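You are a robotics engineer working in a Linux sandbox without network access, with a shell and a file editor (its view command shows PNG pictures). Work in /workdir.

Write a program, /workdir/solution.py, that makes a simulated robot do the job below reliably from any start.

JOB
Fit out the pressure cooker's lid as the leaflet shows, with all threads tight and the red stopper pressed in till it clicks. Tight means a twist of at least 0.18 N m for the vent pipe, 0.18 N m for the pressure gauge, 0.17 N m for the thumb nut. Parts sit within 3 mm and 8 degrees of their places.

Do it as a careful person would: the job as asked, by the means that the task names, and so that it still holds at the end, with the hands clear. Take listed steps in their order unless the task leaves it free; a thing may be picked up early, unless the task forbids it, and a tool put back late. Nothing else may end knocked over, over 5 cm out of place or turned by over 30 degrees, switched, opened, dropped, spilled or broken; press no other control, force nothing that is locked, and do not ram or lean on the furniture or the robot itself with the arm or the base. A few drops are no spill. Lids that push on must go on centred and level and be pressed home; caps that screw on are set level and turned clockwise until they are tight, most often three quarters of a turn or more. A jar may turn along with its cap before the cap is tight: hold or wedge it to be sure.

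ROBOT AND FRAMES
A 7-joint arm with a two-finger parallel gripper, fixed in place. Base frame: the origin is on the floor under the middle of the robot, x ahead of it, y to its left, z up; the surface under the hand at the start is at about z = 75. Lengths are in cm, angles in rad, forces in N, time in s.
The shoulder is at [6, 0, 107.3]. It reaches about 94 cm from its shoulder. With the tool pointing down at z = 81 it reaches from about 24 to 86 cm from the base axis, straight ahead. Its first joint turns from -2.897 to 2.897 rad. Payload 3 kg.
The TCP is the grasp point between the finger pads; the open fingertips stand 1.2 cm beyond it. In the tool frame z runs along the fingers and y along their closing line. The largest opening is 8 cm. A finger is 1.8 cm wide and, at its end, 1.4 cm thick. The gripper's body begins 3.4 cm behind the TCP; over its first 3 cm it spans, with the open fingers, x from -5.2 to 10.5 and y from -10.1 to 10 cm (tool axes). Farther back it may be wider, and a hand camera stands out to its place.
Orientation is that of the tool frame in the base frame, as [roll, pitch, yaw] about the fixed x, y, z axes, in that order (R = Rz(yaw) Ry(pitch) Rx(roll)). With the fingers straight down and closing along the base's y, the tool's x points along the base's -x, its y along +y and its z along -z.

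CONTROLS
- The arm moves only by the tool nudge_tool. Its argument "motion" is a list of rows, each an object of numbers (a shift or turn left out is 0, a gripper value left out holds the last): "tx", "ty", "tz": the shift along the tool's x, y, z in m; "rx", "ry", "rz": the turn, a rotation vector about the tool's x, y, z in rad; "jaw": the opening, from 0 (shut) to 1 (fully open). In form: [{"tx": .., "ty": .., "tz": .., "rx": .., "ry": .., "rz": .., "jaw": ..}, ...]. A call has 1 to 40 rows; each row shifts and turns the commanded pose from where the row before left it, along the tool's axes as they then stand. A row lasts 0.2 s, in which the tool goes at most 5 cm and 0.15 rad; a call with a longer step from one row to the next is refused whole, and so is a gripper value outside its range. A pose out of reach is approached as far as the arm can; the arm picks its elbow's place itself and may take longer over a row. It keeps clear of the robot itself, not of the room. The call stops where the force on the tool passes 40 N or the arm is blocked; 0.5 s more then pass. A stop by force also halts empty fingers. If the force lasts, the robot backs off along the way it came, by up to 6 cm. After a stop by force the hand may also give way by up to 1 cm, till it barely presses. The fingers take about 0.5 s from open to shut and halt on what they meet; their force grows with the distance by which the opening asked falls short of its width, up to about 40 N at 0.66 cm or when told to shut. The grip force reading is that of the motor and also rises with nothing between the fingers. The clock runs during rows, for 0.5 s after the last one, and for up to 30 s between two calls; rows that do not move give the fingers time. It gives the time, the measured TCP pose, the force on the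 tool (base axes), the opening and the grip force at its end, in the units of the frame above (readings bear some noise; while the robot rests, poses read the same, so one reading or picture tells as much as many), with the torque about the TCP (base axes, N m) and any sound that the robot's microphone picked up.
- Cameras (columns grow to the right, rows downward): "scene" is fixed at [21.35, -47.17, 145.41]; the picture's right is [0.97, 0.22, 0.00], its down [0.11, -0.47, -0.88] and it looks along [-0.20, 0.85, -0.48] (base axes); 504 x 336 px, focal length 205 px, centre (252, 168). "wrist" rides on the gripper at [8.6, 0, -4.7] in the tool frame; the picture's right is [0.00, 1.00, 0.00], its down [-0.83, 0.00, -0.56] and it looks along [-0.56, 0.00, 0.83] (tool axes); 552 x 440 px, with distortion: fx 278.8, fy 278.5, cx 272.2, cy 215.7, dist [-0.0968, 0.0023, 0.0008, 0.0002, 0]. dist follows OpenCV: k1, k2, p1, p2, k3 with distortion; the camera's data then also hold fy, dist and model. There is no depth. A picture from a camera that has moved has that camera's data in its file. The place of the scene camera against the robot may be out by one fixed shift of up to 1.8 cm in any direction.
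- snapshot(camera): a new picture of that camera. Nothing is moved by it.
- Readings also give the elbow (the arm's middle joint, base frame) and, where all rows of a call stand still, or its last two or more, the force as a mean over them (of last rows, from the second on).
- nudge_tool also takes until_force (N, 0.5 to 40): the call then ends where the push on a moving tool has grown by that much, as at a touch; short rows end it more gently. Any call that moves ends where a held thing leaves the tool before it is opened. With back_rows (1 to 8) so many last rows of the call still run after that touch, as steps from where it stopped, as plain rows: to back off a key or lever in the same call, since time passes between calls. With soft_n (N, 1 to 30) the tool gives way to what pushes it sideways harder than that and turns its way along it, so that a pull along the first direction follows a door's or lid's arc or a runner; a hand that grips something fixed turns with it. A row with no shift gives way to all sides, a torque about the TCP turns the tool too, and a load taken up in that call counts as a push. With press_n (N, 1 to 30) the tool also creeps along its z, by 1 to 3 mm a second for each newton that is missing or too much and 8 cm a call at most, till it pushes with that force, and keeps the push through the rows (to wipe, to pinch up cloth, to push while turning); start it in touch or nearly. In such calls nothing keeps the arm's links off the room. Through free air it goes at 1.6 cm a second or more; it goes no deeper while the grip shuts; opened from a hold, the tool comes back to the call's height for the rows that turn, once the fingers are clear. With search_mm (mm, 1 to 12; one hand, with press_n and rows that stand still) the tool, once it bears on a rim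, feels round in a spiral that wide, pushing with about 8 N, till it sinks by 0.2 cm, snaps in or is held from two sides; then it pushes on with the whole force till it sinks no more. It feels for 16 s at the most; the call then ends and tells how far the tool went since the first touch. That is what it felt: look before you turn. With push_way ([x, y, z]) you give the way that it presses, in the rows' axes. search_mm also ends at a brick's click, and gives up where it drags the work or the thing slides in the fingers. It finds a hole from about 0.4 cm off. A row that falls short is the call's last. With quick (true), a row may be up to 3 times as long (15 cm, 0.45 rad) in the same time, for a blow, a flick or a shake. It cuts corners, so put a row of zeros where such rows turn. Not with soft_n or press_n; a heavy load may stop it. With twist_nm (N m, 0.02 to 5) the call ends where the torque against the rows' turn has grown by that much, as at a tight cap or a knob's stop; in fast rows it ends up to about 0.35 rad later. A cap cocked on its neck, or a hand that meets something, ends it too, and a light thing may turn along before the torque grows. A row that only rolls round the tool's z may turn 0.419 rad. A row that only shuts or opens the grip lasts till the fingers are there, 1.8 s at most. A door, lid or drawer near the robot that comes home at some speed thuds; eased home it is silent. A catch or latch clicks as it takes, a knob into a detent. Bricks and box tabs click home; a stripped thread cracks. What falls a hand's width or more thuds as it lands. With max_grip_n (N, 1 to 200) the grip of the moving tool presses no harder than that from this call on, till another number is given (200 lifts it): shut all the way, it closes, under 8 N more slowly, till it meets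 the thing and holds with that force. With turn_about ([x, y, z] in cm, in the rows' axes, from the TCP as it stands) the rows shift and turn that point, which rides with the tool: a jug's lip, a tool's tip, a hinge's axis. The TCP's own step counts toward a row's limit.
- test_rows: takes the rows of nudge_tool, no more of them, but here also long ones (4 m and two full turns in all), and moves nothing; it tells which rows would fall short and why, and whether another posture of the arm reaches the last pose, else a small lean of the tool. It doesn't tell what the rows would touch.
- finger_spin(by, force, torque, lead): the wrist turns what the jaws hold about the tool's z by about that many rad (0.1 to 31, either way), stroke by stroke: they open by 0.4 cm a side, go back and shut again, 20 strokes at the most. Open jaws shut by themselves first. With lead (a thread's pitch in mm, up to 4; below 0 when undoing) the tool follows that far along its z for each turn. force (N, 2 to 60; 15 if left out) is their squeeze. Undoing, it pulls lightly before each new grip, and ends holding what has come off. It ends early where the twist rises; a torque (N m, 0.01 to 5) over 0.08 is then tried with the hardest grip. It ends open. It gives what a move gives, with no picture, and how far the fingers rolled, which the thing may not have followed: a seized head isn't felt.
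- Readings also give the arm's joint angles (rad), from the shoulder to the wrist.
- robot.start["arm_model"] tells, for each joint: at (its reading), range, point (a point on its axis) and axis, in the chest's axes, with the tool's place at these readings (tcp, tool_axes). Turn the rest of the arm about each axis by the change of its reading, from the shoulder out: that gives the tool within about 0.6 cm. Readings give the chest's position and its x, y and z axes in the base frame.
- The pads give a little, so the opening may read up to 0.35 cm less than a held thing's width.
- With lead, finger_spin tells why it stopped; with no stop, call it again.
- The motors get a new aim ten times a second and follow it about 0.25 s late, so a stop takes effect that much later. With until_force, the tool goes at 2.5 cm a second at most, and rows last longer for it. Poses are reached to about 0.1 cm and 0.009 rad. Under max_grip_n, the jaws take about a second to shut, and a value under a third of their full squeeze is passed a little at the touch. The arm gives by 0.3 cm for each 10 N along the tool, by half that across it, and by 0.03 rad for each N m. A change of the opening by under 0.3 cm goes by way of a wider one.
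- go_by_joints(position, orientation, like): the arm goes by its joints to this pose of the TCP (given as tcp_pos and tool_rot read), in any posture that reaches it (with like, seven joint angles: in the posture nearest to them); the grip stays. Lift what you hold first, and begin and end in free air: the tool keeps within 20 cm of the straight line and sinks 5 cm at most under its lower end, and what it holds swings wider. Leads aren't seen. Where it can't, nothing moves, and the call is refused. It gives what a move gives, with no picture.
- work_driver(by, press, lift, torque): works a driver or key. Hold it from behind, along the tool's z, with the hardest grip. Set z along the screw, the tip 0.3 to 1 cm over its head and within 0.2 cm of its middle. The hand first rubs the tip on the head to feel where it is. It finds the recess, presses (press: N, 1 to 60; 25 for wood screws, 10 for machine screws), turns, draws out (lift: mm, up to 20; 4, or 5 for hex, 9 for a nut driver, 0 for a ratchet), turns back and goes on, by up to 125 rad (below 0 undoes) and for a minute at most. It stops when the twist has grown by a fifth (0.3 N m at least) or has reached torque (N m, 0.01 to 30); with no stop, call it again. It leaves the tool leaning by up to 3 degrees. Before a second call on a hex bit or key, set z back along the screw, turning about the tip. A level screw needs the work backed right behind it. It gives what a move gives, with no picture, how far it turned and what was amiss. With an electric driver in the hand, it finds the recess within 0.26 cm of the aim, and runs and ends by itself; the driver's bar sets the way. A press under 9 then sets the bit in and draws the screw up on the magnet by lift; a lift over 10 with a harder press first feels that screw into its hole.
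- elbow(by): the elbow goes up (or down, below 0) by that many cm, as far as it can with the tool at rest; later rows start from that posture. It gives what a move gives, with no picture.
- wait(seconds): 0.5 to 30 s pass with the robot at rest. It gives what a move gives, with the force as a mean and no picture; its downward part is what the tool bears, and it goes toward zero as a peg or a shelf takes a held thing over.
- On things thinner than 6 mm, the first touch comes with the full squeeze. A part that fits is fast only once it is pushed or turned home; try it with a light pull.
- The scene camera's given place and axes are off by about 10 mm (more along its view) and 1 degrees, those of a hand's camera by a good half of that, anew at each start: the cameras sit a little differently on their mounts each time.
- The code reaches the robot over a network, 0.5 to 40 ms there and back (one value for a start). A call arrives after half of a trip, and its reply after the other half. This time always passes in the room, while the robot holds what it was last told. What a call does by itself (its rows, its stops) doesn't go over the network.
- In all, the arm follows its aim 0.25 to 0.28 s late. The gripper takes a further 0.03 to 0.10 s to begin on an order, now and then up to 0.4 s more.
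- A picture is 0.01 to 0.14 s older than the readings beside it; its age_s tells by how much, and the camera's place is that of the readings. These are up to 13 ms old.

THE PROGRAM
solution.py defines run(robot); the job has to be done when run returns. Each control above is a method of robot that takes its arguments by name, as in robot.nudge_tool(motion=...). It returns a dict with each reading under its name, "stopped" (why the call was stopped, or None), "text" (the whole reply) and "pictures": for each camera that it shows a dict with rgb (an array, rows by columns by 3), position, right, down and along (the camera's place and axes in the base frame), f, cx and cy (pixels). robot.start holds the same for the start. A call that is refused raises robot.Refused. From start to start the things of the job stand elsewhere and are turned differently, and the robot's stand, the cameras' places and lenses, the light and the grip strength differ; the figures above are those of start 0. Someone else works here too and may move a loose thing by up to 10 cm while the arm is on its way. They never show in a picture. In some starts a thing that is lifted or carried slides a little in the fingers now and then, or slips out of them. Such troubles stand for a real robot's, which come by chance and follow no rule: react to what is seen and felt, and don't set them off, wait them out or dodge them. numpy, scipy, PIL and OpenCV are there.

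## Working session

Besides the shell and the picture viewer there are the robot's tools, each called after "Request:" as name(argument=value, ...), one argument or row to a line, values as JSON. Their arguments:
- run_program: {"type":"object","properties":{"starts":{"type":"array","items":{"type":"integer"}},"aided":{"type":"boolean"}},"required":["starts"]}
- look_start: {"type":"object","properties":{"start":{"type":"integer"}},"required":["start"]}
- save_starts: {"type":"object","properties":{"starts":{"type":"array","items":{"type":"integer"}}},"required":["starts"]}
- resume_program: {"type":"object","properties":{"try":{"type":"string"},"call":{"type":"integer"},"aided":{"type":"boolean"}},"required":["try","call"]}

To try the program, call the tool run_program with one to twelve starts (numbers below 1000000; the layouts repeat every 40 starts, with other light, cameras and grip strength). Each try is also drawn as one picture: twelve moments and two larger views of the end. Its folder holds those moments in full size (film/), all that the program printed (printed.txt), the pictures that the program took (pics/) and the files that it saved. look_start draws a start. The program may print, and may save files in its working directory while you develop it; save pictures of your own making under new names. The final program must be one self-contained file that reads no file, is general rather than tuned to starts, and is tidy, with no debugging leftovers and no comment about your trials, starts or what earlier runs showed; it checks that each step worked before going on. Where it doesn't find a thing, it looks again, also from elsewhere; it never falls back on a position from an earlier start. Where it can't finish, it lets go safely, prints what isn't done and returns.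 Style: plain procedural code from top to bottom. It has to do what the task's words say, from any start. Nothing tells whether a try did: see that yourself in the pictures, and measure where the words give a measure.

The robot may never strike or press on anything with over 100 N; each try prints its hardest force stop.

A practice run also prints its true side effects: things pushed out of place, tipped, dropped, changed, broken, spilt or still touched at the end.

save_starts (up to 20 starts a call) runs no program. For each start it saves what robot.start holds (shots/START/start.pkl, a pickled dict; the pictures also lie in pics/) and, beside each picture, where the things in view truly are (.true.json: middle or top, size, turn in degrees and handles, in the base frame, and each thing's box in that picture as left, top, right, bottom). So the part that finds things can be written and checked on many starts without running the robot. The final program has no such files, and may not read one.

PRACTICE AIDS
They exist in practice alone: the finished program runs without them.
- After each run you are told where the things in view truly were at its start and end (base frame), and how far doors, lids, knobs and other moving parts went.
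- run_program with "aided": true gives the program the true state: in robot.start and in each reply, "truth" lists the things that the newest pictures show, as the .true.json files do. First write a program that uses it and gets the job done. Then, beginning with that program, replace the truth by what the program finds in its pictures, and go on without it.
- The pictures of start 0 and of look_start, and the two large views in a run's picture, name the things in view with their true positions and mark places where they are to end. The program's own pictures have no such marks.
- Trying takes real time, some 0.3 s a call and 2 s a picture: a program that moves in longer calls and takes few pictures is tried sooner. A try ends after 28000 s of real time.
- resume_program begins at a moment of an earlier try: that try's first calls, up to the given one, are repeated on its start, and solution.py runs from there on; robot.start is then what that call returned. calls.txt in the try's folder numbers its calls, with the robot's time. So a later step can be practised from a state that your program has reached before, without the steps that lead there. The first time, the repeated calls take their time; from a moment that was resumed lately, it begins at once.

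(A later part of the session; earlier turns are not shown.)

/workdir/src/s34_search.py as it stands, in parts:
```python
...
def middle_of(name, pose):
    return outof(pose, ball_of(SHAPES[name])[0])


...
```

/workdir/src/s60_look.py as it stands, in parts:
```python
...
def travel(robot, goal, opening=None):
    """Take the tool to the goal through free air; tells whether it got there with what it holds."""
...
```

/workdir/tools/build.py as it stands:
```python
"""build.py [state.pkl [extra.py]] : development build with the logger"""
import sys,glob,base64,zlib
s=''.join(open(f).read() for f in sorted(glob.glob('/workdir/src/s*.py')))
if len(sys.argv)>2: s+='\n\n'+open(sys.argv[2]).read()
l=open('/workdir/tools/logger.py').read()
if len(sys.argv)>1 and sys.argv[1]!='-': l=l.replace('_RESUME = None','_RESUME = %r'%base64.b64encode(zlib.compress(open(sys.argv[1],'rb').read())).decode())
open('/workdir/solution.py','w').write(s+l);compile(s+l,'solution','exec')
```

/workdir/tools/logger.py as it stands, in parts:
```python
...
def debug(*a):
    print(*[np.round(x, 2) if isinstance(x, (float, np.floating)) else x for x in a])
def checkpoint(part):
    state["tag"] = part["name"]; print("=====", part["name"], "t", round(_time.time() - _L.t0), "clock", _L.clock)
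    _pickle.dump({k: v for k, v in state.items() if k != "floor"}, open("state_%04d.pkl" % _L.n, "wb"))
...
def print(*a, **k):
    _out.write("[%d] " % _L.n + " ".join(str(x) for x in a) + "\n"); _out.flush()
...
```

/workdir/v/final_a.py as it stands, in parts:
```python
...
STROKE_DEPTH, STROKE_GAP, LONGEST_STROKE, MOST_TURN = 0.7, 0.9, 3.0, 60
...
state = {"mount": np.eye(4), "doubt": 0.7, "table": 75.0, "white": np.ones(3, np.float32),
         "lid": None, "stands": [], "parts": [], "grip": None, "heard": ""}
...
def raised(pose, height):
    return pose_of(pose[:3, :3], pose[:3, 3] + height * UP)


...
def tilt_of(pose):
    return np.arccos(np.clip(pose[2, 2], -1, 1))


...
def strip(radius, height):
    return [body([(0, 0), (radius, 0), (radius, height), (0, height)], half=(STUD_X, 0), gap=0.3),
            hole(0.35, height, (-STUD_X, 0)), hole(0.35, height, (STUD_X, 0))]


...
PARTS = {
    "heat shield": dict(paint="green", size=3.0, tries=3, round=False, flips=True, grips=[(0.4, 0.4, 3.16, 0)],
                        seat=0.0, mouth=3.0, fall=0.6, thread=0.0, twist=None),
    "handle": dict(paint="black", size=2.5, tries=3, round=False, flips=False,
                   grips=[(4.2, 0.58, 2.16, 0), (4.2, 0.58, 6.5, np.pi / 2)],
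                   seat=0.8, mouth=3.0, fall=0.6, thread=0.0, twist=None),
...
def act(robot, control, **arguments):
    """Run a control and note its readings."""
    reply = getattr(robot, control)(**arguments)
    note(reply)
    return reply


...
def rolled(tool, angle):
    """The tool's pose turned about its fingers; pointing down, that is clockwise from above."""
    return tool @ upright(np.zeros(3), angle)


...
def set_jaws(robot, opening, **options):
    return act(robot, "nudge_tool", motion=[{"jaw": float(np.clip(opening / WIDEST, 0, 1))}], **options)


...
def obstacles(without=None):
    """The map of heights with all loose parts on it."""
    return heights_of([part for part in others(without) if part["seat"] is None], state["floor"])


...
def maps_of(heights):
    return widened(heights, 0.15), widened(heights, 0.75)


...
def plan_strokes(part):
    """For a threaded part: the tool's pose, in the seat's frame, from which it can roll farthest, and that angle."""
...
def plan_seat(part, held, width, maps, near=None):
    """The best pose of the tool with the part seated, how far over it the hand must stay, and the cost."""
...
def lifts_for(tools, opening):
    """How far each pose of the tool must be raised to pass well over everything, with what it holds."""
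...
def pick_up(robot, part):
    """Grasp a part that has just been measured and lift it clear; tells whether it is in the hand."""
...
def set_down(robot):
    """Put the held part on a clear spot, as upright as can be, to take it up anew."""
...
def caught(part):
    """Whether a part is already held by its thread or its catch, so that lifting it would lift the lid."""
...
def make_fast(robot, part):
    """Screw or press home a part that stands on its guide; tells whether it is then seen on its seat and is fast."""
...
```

```bash
cd /workdir && cat > tools/stress.py <<'EOF'
_NAMES={'washer':'fibre washer','weight':'valve weight','handle':'lid handle','gauge':'pressure gauge','stopper':'safety stopper'}
_DROPS={"heat shield":4,"handle":4}
_insert,_locate,_pick=insert,locate,pick_up
_G={}
def locate(robot,part):
    ok=_locate(robot,part)
    tt=[t for t in (_L.truth or []) if t['name']==_NAMES.get(part['name'],part['name'])]
    if ok and tt:
        m=middle_of(part['name'],part['pose']);t=min(tt,key=lambda t:np.linalg.norm(m-t['centre']))
        debug("CHECK",part['name'],part.get('drops',0),'err',np.linalg.norm(m-t['centre']),'tilt',round(np.degrees(tilt_of(part['pose']))),t.get('tilt'),t['centre'],t['yaw'])
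    elif not ok: debug("CHECK",part['name'],part.get('drops',0),'LOST')
    if ok: part.setdefault('origin',part['pose'][:3,3].copy())
    return ok
def insert(robot,part):
    rng=_G.setdefault('rng',np.random.default_rng(int(abs(state['lid'][0,3])*1e4)))
    grip=state['grip']
    if part.setdefault('drops',0)>=_DROPS.get(part['name'],1) or not grip or not grip['direct']:
        if part['name'] in ('thumb nut','weight') and part['drops'] and grip and grip['direct']:
            part['enough']=True;return False
        return _insert(robot,part)
    part['drops']+=1;facts=PARTS[part['name']]
    tool=plan_seat(part,grip['held'],grip['width'],maps_of(obstacles(part)))[0]
    if tool is None: return False
    t=rng.uniform(.2,1.0)
    goal=raised(tool,facts['mouth']-facts['seat']+2.2)
    goal[:2,3]=part['origin'][:2]*(1-t)+t*goal[:2,3]+rng.normal(0,1.5,2)
    goal[2,3]=goal[2,3]*t+(1-t)*80
    if not facts['round']: goal=rolled(goal,rng.normal(0,.3))
    goal=raised(goal,lifts_for(goal[None],state['opening'])[0])
    if travel(robot,goal) and state['grip']:
        state['grip']=None;part['pose']=state['tool']@grip['held']
        set_jaws(robot,min(grip['width']+.6,8));act(robot,'wait',seconds=1.2)
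        debug('DROPPED',part['name'],t,state['tool'][:3,3])
    return False
def fit_part(robot, part):
    if PARTS[part["name"]]["twist"]: part["strokes"] = plan_strokes(part)
    n=0;d=0
    while n<12 and not part.get('enough'):
        n+=1
        if part.get('drops',0)!=d: d=part['drops'];n=max(n-3,1)
        checkpoint(part);state["heard"] = ""
        if not locate(robot, part): break
        if caught(part):
            if make_fast(robot, part) or part["turned"] > MOST_TURN: break
        elif pick_up(robot, part):
            if insert(robot, part):
                if make_fast(robot, part): break
            elif state["grip"]: set_down(robot)
    debug('RESULT',part['name'],part["seat"] is not None or bool(part.get('enough')),n)
def follow_leaflet(robot):
    for part in state['parts']:
        if part['seat'] is None: fit_part(robot,part)
EOF
python tools/build.py - tools/stress.py
```

```text
(no output)
```

Request:
run_program(
  starts=[10,8,0,2,6,11,19,21,26,29,31,36],
  aided=true,
)

```text
start 10: the program ran to its end; ended at 2921 s after 1429 calls; force stops 0; side effects: none; picture: runs/025_start10/film.png
truly, at the start (base frame, cm): cooker lid middle [51.8, 3.8, 78.4], turned -94.0 degrees; fibre washer middle [42.0, 39.0, 77.0], turned -90.0 degrees; fibre washer middle [42.0, 30.0, 77.0], turned -90.0 degrees; valve weight middle [35.1, 49.3, 76.5], turned -167.0 degrees; lock pin middle [71.5, 30.8, 76.6], turned -177.0 degrees; heat shield middle [50.0, -27.5, 77.2], turned -94.0 degrees; lid handle middle [36.1, -34.4, 77.5], turned -94.0 degrees; vent pipe middle [55.8, 51.5, 76.9], turned 74.0 degrees; pressure gauge middle [46.2, 50.2, 76.7], turned -25.0 degrees; safety stopper middle [35.0, 24.3, 76.1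], turned -126.0 degrees; thumb nut middle [41.6, -18.6, 76.5], turned -29.0 degrees; thumb nut middle [55.0, -26.5, 76.5], turned -85.0 degrees; valve board middle [53.0, 34.5, 76.5], turned -90.0 degrees
truly, at the end (base frame, cm): cooker lid middle [51.9, 3.9, 78.4], turned -93.0 degrees; valve weight middle [56.0, 36.1, 77.3], turned 89.0 degrees; lock pin middle [44.4, -0.6, 80.5], turned -37.0 degrees; heat shield middle [52.1, -10.2, 78.4], turned 73.0 degrees; lid handle middle [46.1, -16.1, 76.9], turned -64.0 degrees; vent pipe middle [58.1, 9.8, 81.7], turned -139.0 degrees; pressure gauge middle [57.3, -2.6, 81.5], turned 27.0 degrees; safety stopper middle [45.0, 9.3, 80.0], turned 143.0 degrees; thumb nut middle [55.9, -22.1, 76.5], turned 136.0 degrees; thumb nut middle [53.9, -13.7, 75.7], turned 86.0 degrees; valve board middle [53.1, 34.5, 76.5], turned -90.0 degrees; cooker lid leaflet middle [87.7, -5.0, 88.3], turned -74.0 degrees; handle board middle [52.9, -27.6, 76.5], turned -95.0 degrees

start 8: the program ran to its end; ended at 1906 s after 1040 calls; force stops 0; side effects: none; picture: runs/025_start8/film.png
truly, at the start (base frame, cm): cooker lid middle [62.0, -4.9, 78.4], turned -88.0 degrees; fibre washer middle [52.0, 29.0, 77.0], turned -90.0 degrees; fibre washer middle [52.0, 20.0, 77.0], turned -90.0 degrees; valve weight middle [59.4, 41.1, 76.5], turned 149.0 degrees; lock pin middle [54.2, 38.9, 76.6], turned 148.0 degrees; heat shield middle [61.6, -35.8, 77.2], turned -92.0 degrees; lid handle middle [70.9, -31.3, 78.3], turned 132.0 degrees; vent pipe middle [46.5, 15.5, 77.2], turned -102.0 degrees; pressure gauge middle [46.0, 30.8, 76.7], turned -166.0 degrees; safety stopper middle [64.7, 24.0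, 76.9], turned -54.0 degrees; thumb nut middle [74.5, -44.0, 76.5], turned 56.0 degrees; thumb nut middle [49.6, -47.1, 76.1], turned 169.0 degrees; handle board middle [64.6, -35.9, 76.5], turned -92.0 degrees
truly, at the end (base frame, cm): cooker lid middle [62.0, -4.9, 78.4], turned -88.0 degrees; fibre washer middle [67.6, 1.4, 79.5], turned -35.0 degrees; valve weight middle [62.1, 29.2, 77.3], turned 116.0 degrees; lock pin middle [55.0, -10.1, 80.5], turned 66.0 degrees; heat shield middle [60.9, -4.9, 79.2], turned -88.0 degrees; lid handle middle [61.0, -4.9, 82.1], turned -89.0 degrees; vent pipe middle [67.6, 1.5, 81.7], turned 57.0 degrees; pressure gauge middle [68.0, -10.9, 81.5], turned -106.0 degrees; safety stopper middle [54.6, -0.1, 80.0], turned -77.0 degrees; thumb nut middle [68.0, -31.1, 76.5], turned 164.0 degrees; thumb nut middle [58.8, -32.5, 76.5], turned -11.0 degrees; valve board middle [63.1, 24.4, 76.5], turned -90.0 degrees; cooker lid leaflet middle [98.9, -4.9, 88.3], turned -107.0 degrees; handle board middle [64.9, -36.1, 76.5], turned -92.0 degrees

start 0: the program ran to its end; ended at 2527 s after 1277 calls; force stops 0; side effects: none; picture: runs/025_start0/film.png
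truly, at the start (base frame, cm): cooker lid middle [52.4, 37.8, 78.4], turned -47.0 degrees; fibre washer middle [19.8, 53.7, 77.0], turned -45.0 degrees; fibre washer middle [26.2, 47.4, 77.0], turned -45.0 degrees; valve weight middle [30.1, 54.3, 77.3], turned -41.0 degrees; lock pin middle [38.3, 70.2, 77.7], turned 61.0 degrees; heat shield middle [74.3, 13.1, 77.2], turned -52.0 degrees; lid handle middle [86.9, 16.1, 78.3], turned -82.0 degrees; vent pipe middle [29.8, 78.0, 76.9], turned -65.0 degrees; pressure gauge middle [15.0, 61.1, 76.7], turned 77.0 degrees; safety stopper middle [17.4, 71.0, 76.1], turned -144.0 degrees; thumb nut middle [66.7, -3.2, 75.7], turned 132.0 degrees; thumb nut middle [45.4, 16.4, 75.7], turned 58.0 degrees; valve board middle [30.8, 58.3, 76.5], turned -45.0 degrees
truly, at the end (base frame, cm): cooker lid middle [52.2, 37.6, 78.4], turned -47.0 degrees; fibre washer middle [52.2, 46.1, 79.5], turned -126.0 degrees; valve weight middle [26.2, 53.6, 77.3], turned -55.0 degrees; lock pin middle [50.3, 29.0, 80.5], turned 5.0 degrees; heat shield middle [59.8, 20.6, 76.2], turned 8.0 degrees; lid handle middle [51.4, 36.9, 81.3], turned -47.0 degrees; vent pipe middle [52.3, 46.1, 81.7], turned 44.0 degrees; pressure gauge middle [60.7, 37.0, 81.5], turned 121.0 degrees; safety stopper middle [43.6, 36.4, 80.0], turned 146.0 degrees; thumb nut middle [54.1, 15.6, 75.7], turned 45.0 degrees; thumb nut middle [76.2, 21.7, 76.5], turned 142.0 degrees; cooker lid leaflet middle [70.6, 67.6, 88.3], turned -46.0 degrees; valve board middle [30.8, 58.3, 76.5], turned -45.0 degrees; handle board middle [76.6, 15.0, 76.5], turned -52.0 degrees
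truly, parts that move: meal box front wall turns from 90 (shut) to 0 (open) degrees: 0 at the start, 0 to 0 on the way, 0 at the end

start 2: the program ran to its end; ended at 3827 s after 1836 calls; force stops 0; side effects: none; picture: runs/025_start2/film.png
truly, at the start (base frame, cm): cooker lid middle [45.8, 32.4, 78.4], turned -45.0 degrees; fibre washer middle [16.3, 50.2, 77.0], turned -45.0 degrees; fibre washer middle [22.6, 43.8, 77.0], turned -45.0 degrees; valve weight middle [21.7, 64.8, 77.0], turned 78.0 degrees; lock pin middle [43.2, 62.7, 76.6], turned 51.0 degrees; heat shield middle [69.7, 10.9, 77.2], turned -33.0 degrees; lid handle middle [78.3, 14.9, 78.3], turned 121.0 degrees; vent pipe middle [15.2, 56.8, 77.7], turned -165.0 degrees; pressure gauge middle [38.7, 56.6, 77.5], turned 44.0 degrees; safety stopper middle [29.1, 46.0, 76.9], turned -28.0 degrees; thumb nut middle [68.7, 23.8, 76.5], turned 90.0 degrees; thumb nut middle [64.9, -1.0, 76.2], turned -132.0 degrees; handle board middle [71.3, 13.4, 76.5], turned -33.0 degrees; valve board middle [27.2, 54.8, 76.5], turned -45.0 degrees
truly, at the end (base frame, cm): cooker lid middle [45.7, 32.3, 78.4], turned -45.0 degrees; fibre washer middle [54.2, 32.0, 79.5], turned 172.0 degrees; fibre washer middle [45.5, 40.8, 79.5], turned 11.0 degrees; valve weight middle [25.7, 54.4, 77.3], turned 178.0 degrees; lock pin middle [44.2, 23.7, 80.5], turned -25.0 degrees; heat shield middle [59.1, 18.1, 75.4], turned -132.0 degrees; lid handle middle [45.0, 31.6, 81.3], turned 135.0 degrees; vent pipe middle [45.5, 40.8, 81.7], turned 1.0 degrees; pressure gauge middle [54.2, 32.0, 81.5], turned 160.0 degrees; safety stopper middle [37.1, 30.8, 80.0], turned 59.0 degrees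; thumb nut middle [77.7, 14.4, 76.5], turned 34.0 degrees; thumb nut middle [53.1, 15.4, 75.7], turned 162.0 degrees; valve board middle [27.2, 54.8, 76.5], turned -45.0 degrees; cooker lid leaflet middle [65.0, 63.8, 88.3], turned -34.0 degrees; handle board middle [71.3, 13.4, 76.5], turned -33.0 degrees
truly, parts that move: meal box left front ear turns from 90 (shut) to 0 (open) degrees: -0 at the start, -0 to -0 on the way, -0 at the end; meal box front wall turns from 90 (shut) to 0 (open) degrees: 0 at the start, 0 to 0 on the way, 0 at the end; meal box right front ear turns from 90 (shut) to 0 (open) degrees: -0 at the start, -0 to -0 on the way, -0 at the end

start 6: the program ran to its end; ended at 2434 s after 1268 calls; force stops 0; side effects: none; picture: runs/025_start6/film.png
truly, at the start (base frame, cm): cooker lid middle [58.9, 35.2, 78.4], turned -45.0 degrees; fibre washer middle [26.9, 53.7, 77.0], turned -45.0 degrees; fibre washer middle [33.2, 47.4, 77.0], turned -45.0 degrees; valve weight middle [33.7, 52.9, 77.3], turned 44.0 degrees; lock pin middle [24.6, 44.4, 76.6], turned -51.0 degrees; heat shield middle [79.2, 13.3, 77.2], turned -45.0 degrees; lid handle middle [81.5, -1.1, 78.1], turned 136.0 degrees; vent pipe middle [21.7, 55.5, 77.7], turned -151.0 degrees; pressure gauge middle [50.9, 59.3, 77.5], turned -53.0 degrees; safety stopper middle [20.3, 62.1, 76.1], turned 110.0 degrees; thumb nut middle [62.3, 8.2, 75.7], turned -83.0 degrees; thumb nut middle [66.4, 3.5, 75.7], turned 43.0 degrees
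truly, at the end (base frame, cm): cooker lid middle [58.8, 35.2, 78.4], turned -45.0 degrees; valve weight middle [32.9, 53.1, 77.3], turned 169.0 degrees; lock pin middle [57.2, 26.6, 80.5], turned -167.0 degrees; heat shield middle [61.3, 33.9, 79.2], turned 157.0 degrees; lid handle middle [58.2, 34.5, 82.1], turned 135.0 degrees; vent pipe middle [58.5, 43.7, 81.7], turned 57.0 degrees; pressure gauge middle [67.3, 34.9, 81.5], turned -89.0 degrees; safety stopper middle [50.2, 33.7, 80.0], turned -21.0 degrees; thumb nut middle [36.9, 59.2, 76.5], turned 29.0 degrees; thumb nut middle [74.9, 9.1, 76.5], turned -135.0 degrees; handle board middle [81.3, 15.4, 76.5], turned -45.0 degrees; valve board middle [37.8, 58.4, 76.5], turned -45.0 degrees; cooker lid leaflet middle [80.2, 67.0, 88.3], turned -39.0 degrees
truly, parts that move: meal box left front ear turns from 90 (shut) to 0 (open) degrees: -0 at the start, -0 to -0 on the way, -0 at the end; meal box front wall turns from 90 (shut) to 0 (open) degrees: 0 at the start, 0 to 0 on the way, 0 at the end; meal box right front ear turns from 90 (shut) to 0 (open) degrees: -0 at the start, -0 to -0 on the way, -0 at the end

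start 11: the program ran to its end; ended at 2731 s after 1401 calls; force stops 0; side effects: none; picture: runs/025_start11/film.png
truly, at the start (base frame, cm): cooker lid middle [37.8, 37.1, 78.4], turned -45.0 degrees; fibre washer middle [5.7, 53.7, 77.0], turned -45.0 degrees; fibre washer middle [12.0, 47.4, 77.0], turned -45.0 degrees; valve weight middle [29.6, 57.9, 77.3], turned 150.0 degrees; heat shield middle [59.4, 13.6, 77.2], turned -45.0 degrees; lid handle middle [73.1, 17.3, 78.3], turned 1.0 degrees; vent pipe middle [10.1, 67.9, 77.3], turned 76.0 degrees; pressure gauge middle [-4.9, 50.5, 76.7], turned -175.0 degrees; safety stopper middle [-0.1, 64.3, 76.1], turned 102.0 degrees; thumb nut middle [46.7, 2.3, 75.7], turned -167.0 degrees; thumb nut middle [44.5, 13.7, 76.2], turned 64.0 degrees; handle board middle [61.5, 15.7, 76.5], turned -45.0 degrees
truly, at the end (base frame, cm): cooker lid middle [37.7, 37.0, 78.4], turned -45.0 degrees; fibre washer middle [37.5, 45.4, 79.5], turned -91.0 degrees; valve weight middle [17.6, 61.0, 77.3], turned 169.0 degrees; lock pin middle [36.1, 28.4, 80.5], turned -158.0 degrees; heat shield middle [38.2, 29.8, 79.2], turned -68.0 degrees; lid handle middle [37.1, 36.4, 82.1], turned 135.0 degrees; vent pipe middle [37.5, 45.5, 81.7], turned 160.0 degrees; pressure gauge middle [46.2, 36.7, 81.5], turned -113.0 degrees; safety stopper middle [29.1, 35.5, 80.0], turned 28.0 degrees; thumb nut middle [41.7, 17.1, 75.7], turned -122.0 degrees; thumb nut middle [59.8, 21.1, 76.5], turned 120.0 degrees; cooker lid leaflet middle [58.9, 65.7, 88.3], turned -34.0 degrees; valve board middle [16.5, 58.3, 76.5], turned -45.0 degrees; handle board middle [61.7, 15.6, 76.5], turned -45.0 degrees

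start 19: the program ran to its end; ended at 3598 s after 1773 calls; force stops 0; side effects: none; picture: runs/025_start19/film.png
truly, at the start (base frame, cm): cooker lid middle [38.6, 29.7, 78.4], turned -45.0 degrees; fibre washer middle [15.6, 43.8, 77.0], turned -45.0 degrees; valve weight middle [38.3, 75.3, 76.5], turned -112.0 degrees; lock pin middle [30.2, 51.0, 77.4], turned 157.0 degrees; heat shield middle [63.5, 7.5, 77.2], turned -33.0 degrees; lid handle middle [66.2, 15.5, 78.3], turned 140.0 degrees; vent pipe middle [-1.0, 55.2, 76.9], turned -55.0 degrees; pressure gauge middle [9.8, 37.1, 76.7], turned -99.0 degrees; thumb nut middle [52.6, 1.9, 76.5], turned -13.0 degrees; thumb nut middle [59.5, 1.5, 76.5], turned 97.0 degrees; handle board middle [65.2, 10.0, 76.5], turned -33.0 degrees
truly, at the end (base frame, cm): cooker lid middle [38.6, 29.6, 78.4], turned -45.0 degrees; valve weight middle [38.6, 51.7, 76.5], turned -105.0 degrees; lock pin middle [37.0, 21.0, 80.5], turned 126.0 degrees; heat shield middle [54.4, 17.9, 75.4], turned 68.0 degrees; lid handle middle [37.9, 28.9, 81.3], turned 135.0 degrees; vent pipe middle [38.3, 38.1, 81.7], turned 108.0 degrees; pressure gauge middle [47.1, 29.4, 81.5], turned -81.0 degrees; safety stopper middle [30.0, 28.1, 80.0], turned 35.0 degrees; thumb nut middle [48.6, 15.4, 76.1], turned 35.0 degrees; thumb nut middle [64.7, 13.7, 76.5], turned 170.0 degrees; valve board middle [20.1, 54.8, 76.5], turned -45.0 degrees; handle board middle [65.2, 10.0, 76.5], turned -33.0 degrees; cooker lid leaflet middle [69.1, 56.0, 88.3], turned -44.0 degrees

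start 21: the program ran to its end; ended at 2150 s after 1038 calls; force stops 0; side effects: none; picture: runs/025_start21/film.png
truly, at the start (base frame, cm): cooker lid middle [51.7, 29.2, 78.4], turned -47.0 degrees; fibre washer middle [21.4, 46.2, 77.0], turned -40.0 degrees; fibre washer middle [28.3, 40.4, 77.0], turned -40.0 degrees; valve weight middle [30.8, 45.6, 77.3], turned -135.0 degrees; lock pin middle [33.9, 40.0, 77.4], turned -9.0 degrees; heat shield middle [73.7, 6.5, 77.2], turned -47.0 degrees; lid handle middle [72.5, 1.0, 78.3], turned 134.0 degrees; vent pipe middle [15.5, 41.2, 76.9], turned -57.0 degrees; pressure gauge middle [19.1, 33.0, 76.7], turned 93.0 degrees; safety stopper middle [45.7, 55.8, 76.9], turned -84.0 degrees; thumb nut middle [65.6, 0.2, 76.5], turned 39.0 degrees; thumb nut middle [67.6, -9.8, 75.7], turned -18.0 degrees; valve board middle [31.9, 51.8, 76.5], turned -40.0 degrees
truly, at the end (base frame, cm): cooker lid middle [51.6, 29.2, 78.4], turned -47.0 degrees; fibre washer middle [51.5, 37.6, 79.5], turned -70.0 degrees; valve weight middle [29.7, 53.3, 77.3], turned 135.0 degrees; lock pin middle [49.8, 20.6, 80.5], turned -171.0 degrees; heat shield middle [52.9, 22.9, 79.2], turned -58.0 degrees; lid handle middle [50.9, 28.6, 82.1], turned 133.0 degrees; vent pipe middle [51.5, 37.7, 81.7], turned 52.0 degrees; pressure gauge middle [60.1, 28.7, 81.5], turned 126.0 degrees; safety stopper middle [42.9, 27.9, 80.0], turned -159.0 degrees; thumb nut middle [77.5, 11.3, 76.5], turned -167.0 degrees; thumb nut middle [55.7, 9.0, 75.7], turned 61.0 degrees; valve board middle [31.8, 51.8, 76.5], turned -40.0 degrees; cooker lid leaflet middle [72.4, 59.6, 88.3], turned -46.0 degrees; handle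 board middle [75.9, 8.6, 76.5], turned -47.0 degrees

start 26: the program ran to its end; ended at 3022 s after 1272 calls; force stops 0; side effects: none; picture: runs/025_start26/film.png
truly, at the start (base frame, cm): cooker lid middle [48.6, 33.8, 78.4], turned -43.0 degrees; fibre washer middle [16.3, 50.2, 77.0], turned -45.0 degrees; fibre washer middle [22.6, 43.8, 77.0], turned -45.0 degrees; valve weight middle [42.5, 64.7, 76.5], turned -140.0 degrees; lock pin middle [29.7, 59.1, 77.4], turned -45.0 degrees; heat shield middle [69.8, 9.7, 77.2], turned -61.0 degrees; lid handle middle [77.7, 14.0, 78.3], turned -61.0 degrees; vent pipe middle [24.5, 29.6, 76.9], turned 143.0 degrees; pressure gauge middle [20.5, 70.1, 76.7], turned -132.0 degrees; safety stopper middle [27.0, 55.9, 76.9], turned -125.0 degrees; thumb nut middle [81.9, 17.5, 76.5], turned 84.0 degrees; thumb nut middle [84.6, 11.9, 76.5], turned -34.0 degrees; valve board middle [27.2, 54.8, 76.5], turned -45.0 degrees
truly, at the end (base frame, cm): cooker lid middle [48.5, 33.7, 78.4], turned -43.0 degrees; fibre washer middle [35.8, 46.7, 75.3], turned 105.0 degrees; fibre washer middle [37.6, 46.3, 76.6], turned -51.0 degrees; valve weight middle [24.5, 53.8, 77.3], turned -112.0 degrees; lock pin middle [47.3, 25.0, 80.5], turned -100.0 degrees; heat shield middle [49.0, 27.1, 79.2], turned -48.0 degrees; lid handle middle [71.0, 31.2, 76.2], turned 22.0 degrees; vent pipe middle [47.9, 42.2, 81.7], turned 29.0 degrees; pressure gauge middle [45.7, 56.2, 76.7], turned 96.0 degrees; safety stopper middle [40.0, 31.8, 80.0], turned -138.0 degrees; thumb nut middle [78.4, 13.7, 76.5], turned -166.0 degrees; thumb nut middle [72.6, 17.6, 76.5], turned 45.0 degrees; cooker lid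 leaflet middle [69.5, 60.6, 88.3], turned -41.0 degrees; valve board middle [27.1, 55.0, 76.5], turned -44.0 degrees; handle board middle [72.6, 11.0, 76.5], turned -62.0 degrees

start 29: the program ran to its end; ended at 2794 s after 1561 calls; force stops 0; side effects: none; picture: runs/025_start29/film.png
truly, at the start (base frame, cm): cooker lid middle [49.9, 35.6, 78.4], turned -132.0 degrees; fibre washer middle [25.8, 46.4, 77.0], turned -45.0 degrees; valve weight middle [45.4, 70.1, 76.5], turned 130.0 degrees; lock pin middle [49.1, 66.0, 76.6], turned 118.0 degrees; heat shield middle [71.1, 13.8, 77.2], turned -45.0 degrees; lid handle middle [74.5, 23.3, 78.3], turned -41.0 degrees; vent pipe middle [27.1, 64.5, 77.7], turned -70.0 degrees; pressure gauge middle [15.9, 63.9, 76.7], turned -65.0 degrees; safety stopper middle [33.7, 68.3, 76.9], turned -174.0 degrees; thumb nut middle [86.4, 7.0, 75.7], turned 92.0 degrees; thumb nut middle [56.7, 5.5, 75.7], turned -84.0 degrees; handle board middle [73.2, 15.9, 76.5], turned -45.0 degrees
truly, at the end (base frame, cm): cooker lid middle [49.9, 35.6, 78.4], turned -132.0 degrees; valve weight middle [25.7, 55.8, 77.3], turned 35.0 degrees; lock pin middle [41.2, 36.7, 80.5], turned 126.0 degrees; heat shield middle [65.3, 19.0, 76.2], turned -142.0 degrees; lid handle middle [49.0, 36.3, 81.3], turned 48.0 degrees; vent pipe middle [58.3, 36.3, 81.7], turned -11.0 degrees; pressure gauge middle [50.0, 27.1, 81.5], turned -15.0 degrees; safety stopper middle [47.9, 44.2, 80.0], turned 171.0 degrees; thumb nut middle [75.9, 19.6, 76.5], turned 127.0 degrees; thumb nut middle [31.9, 61.7, 76.5], turned 112.0 degrees; valve board middle [30.4, 57.3, 76.5], turned -45.0 degrees; handle board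 middle [73.2, 15.9, 76.5], turned -45.0 degrees; cooker lid leaflet middle [73.0, 65.6, 88.3], turned -54.0 degrees
truly, parts that move: meal box front wall turns from 90 (shut) to 0 (open) degrees: 0 at the start, 0 to 0 on the way, 0 at the end

start 31: the program ran to its end; ended at 2517 s after 1265 calls; force stops 0; side effects: none; picture: runs/025_start31/film.png
truly, at the start (base frame, cm): cooker lid middle [43.8, 27.6, 78.4], turned -45.0 degrees; fibre washer middle [12.7, 46.7, 77.0], turned -45.0 degrees; fibre washer middle [19.1, 40.3, 77.0], turned -45.0 degrees; valve weight middle [17.9, 30.5, 76.5], turned -19.0 degrees; lock pin middle [19.7, 52.7, 77.4], turned -180.0 degrees; heat shield middle [67.0, 3.0, 77.2], turned -40.0 degrees; lid handle middle [77.0, 4.9, 78.3], turned 115.0 degrees; vent pipe middle [13.2, 52.3, 77.7], turned -124.0 degrees; pressure gauge middle [6.8, 57.5, 76.7], turned -42.0 degrees; safety stopper middle [41.6, 66.1, 76.1], turned -164.0 degrees; thumb nut middle [56.8, -9.7, 75.7], turned 13.0 degrees; thumb nut middle [78.5, 13.8, 76.5], turned 167.0 degrees; valve board middle [23.7, 51.3, 76.5], turned -45.0 degrees
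truly, at the end (base frame, cm): cooker lid middle [44.2, 29.0, 78.4], turned -44.0 degrees; fibre washer middle [43.9, 37.4, 79.5], turned -166.0 degrees; valve weight middle [24.2, 53.2, 77.3], turned -22.0 degrees; lock pin middle [42.8, 20.4, 80.5], turned 126.0 degrees; heat shield middle [49.4, 25.5, 79.2], turned 166.0 degrees; lid handle middle [43.5, 28.4, 82.1], turned 136.0 degrees; vent pipe middle [43.9, 37.5, 81.7], turned 106.0 degrees; pressure gauge middle [52.7, 28.8, 81.5], turned 1.0 degrees; safety stopper middle [35.6, 27.4, 80.0], turned 179.0 degrees; thumb nut middle [66.3, 11.1, 76.5], turned -137.0 degrees; thumb nut middle [50.2, 9.1, 75.7], turned -91.0 degrees; valve board middle [23.7, 51.4, 76.5], turned -45.0 degrees; cooker lid leaflet middle [71.5, 54.0, 88.3], turned -32.0 degrees; handle board middle [68.9, 5.3, 76.5], turned -40.0 degrees

start 36: the program ran to its end; ended at 1505 s after 820 calls; force stops 0; side effects: none; picture: runs/025_start36/film.png
truly, at the start (base frame, cm): cooker lid middle [47.7, 32.7, 78.4], turned 129.0 degrees; valve weight middle [41.6, 64.4, 77.3], turned 22.0 degrees; heat shield middle [71.1, 13.8, 77.2], turned -45.0 degrees; lid handle middle [81.8, 19.2, 78.3], turned 97.0 degrees; pressure gauge middle [30.8, 77.7, 76.7], turned 165.0 degrees; thumb nut middle [61.5, 0.7, 75.7], turned 127.0 degrees; thumb nut middle [66.3, 9.8, 76.5], turned 67.0 degrees; handle board middle [73.2, 15.9, 76.5], turned -45.0 degrees
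truly, at the end (base frame, cm): cooker lid middle [47.7, 32.7, 78.4], turned 128.0 degrees; valve weight middle [69.5, 34.6, 76.5], turned 89.0 degrees; lock pin middle [50.2, 41.1, 80.5], turned -167.0 degrees; heat shield middle [48.5, 33.3, 79.2], turned -52.0 degrees; lid handle middle [48.5, 33.4, 82.1], turned 128.0 degrees; vent pipe middle [47.0, 24.2, 81.7], turned 74.0 degrees; pressure gauge middle [39.3, 33.9, 81.5], turned -51.0 degrees; safety stopper middle [56.4, 33.2, 80.0], turned 142.0 degrees; thumb nut middle [71.9, 20.7, 76.5], turned -134.0 degrees; thumb nut middle [75.9, 24.6, 76.5], turned 26.0 degrees; handle board middle [73.3, 16.0, 76.5], turned -46.0 degrees; valve board middle [30.8, 58.3, 76.5], turned -45.0 degrees; cooker lid leaflet middle [81.1, 53.3, 88.3], turned -60.0 degrees
truly, parts that move: meal box left front ear turns from 90 (shut) to 0 (open) degrees: -0 at the start, -0 to -0 on the way, -0 at the end; meal box front wall turns from 90 (shut) to 0 (open) degrees: 0 at the start, 0 to 0 on the way, 0 at the end; meal box right front ear turns from 90 (shut) to 0 (open) degrees: -0 at the start, -0 to -0 on the way, -0 at the end
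```

```bash
cd /workdir && for d in runs/025_*; do [ -d data/$(basename $d) ] || cp -r $d data/; done; df -h /workdir | tail -1; python - <<'EOF'
import glob,re,collections
tot=collections.Counter()
for f in sorted(glob.glob('/workdir/data/025_*/notes.txt')):
    out=[]
    for l in open(f):
        if 'DROPPED' in l: tot[re.sub(r' [\d.]+ \[.*','',l.split('DROPPED ')[1]).strip()]+=1
        if 'RESULT' in l and 'False' in l: out.append(l.split('RESULT')[1].strip())
        if 'Traceback' in l: out.append('CRASH')
    print(f.split('/')[3],out)
print(tot)
EOF
```

```text
/dev/vda        252G   13G   70G  15% /
025_start0 ['heat shield False 12']
025_start10 ['heat shield False 1', 'handle False 12', 'thumb nut False 12']
025_start11 ['heat shield False 12']
025_start19 ['heat shield False 12', 'handle False 12', 'thumb nut False 12']
025_start2 ['heat shield False 12', 'handle False 12', 'thumb nut False 12']
025_start21 ['heat shield False 12']
025_start26 ['washer False 12', 'washer False 1', 'gauge False 12', 'heat shield False 12', 'handle False 12']
025_start29 ['heat shield False 12', 'handle False 12']
025_start31 ['heat shield False 3']
025_start36 []
025_start6 ['heat shield False 12']
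025_start8 []
Counter({'handle': 43, 'heat shield': 32, 'washer': 24, 'thumb nut': 23, 'vent pipe': 12, 'gauge': 12, 'lock pin': 12, 'stopper': 11, 'weight': 10})
```

```bash
cd /workdir; ls; ls src tools data runs | head -120; wc -l src/*.py
```

```text
data
pics
runs
shots
solution.py
src
start0
tools
v
data:
012_start1
012_start15
012_start20
012_start27
012_start30
012_start33
012_start34
012_start38
012_start5
012_start7
012_start8
012_start9
013_start10
016_start20
016_start30
016_start34
016_start5
016_start8
016_start9
017_start1
017_start13
017_start15
017_start27
017_start33
017_start34
017_start35
017_start38
017_start39
017_start7
021_start0
021_start11
021_start12
021_start14
021_start16
021_start17
021_start2
021_start25
021_start28
021_start3
021_start4
021_start6
022_start18
022_start19
022_start21
022_start22
022_start23
022_start24
022_start26
022_start29
022_start31
022_start32
022_start36
022_start37
023_start103
023_start147
023_start154
023_start23
023_start37
023_start45
023_start48
023_start49
023_start50
023_start60
023_start70
023_start93
024_start210
024_start212
025_start0
025_start10
025_start11
025_start19
025_start2
025_start21
025_start26
025_start29
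025_start31
025_start36
025_start6
025_start8

runs:
004_start8
005_start8
006_start8
007_start10
008_start10
009_start10
010_start10
011_start1
011_start15
011_start16
011_start20
011_start29
011_start30
011_start34
011_start36
011_start38
011_start5
011_start7
011_start9
012_start1
012_start15
012_start20
012_start27
012_start30
012_start33
012_start34
012_start38
012_start5
012_start7
012_start8
012_start9
013_start10
014_start10
015_start10
016_start20
016_start30
016_start34
016_start5
   54 src/s10_const.py
  164 src/s20_shapes.py
  108 src/s25_models.py
  151 src/s30_see.py
   97 src/s32_match.py
  176 src/s34_search.py
  177 src/s36_world.py
  197 src/s40_arm.py
  268 src/s50_plan.py
  210 src/s60_look.py
  329 src/s70_work.py
 1931 total
```

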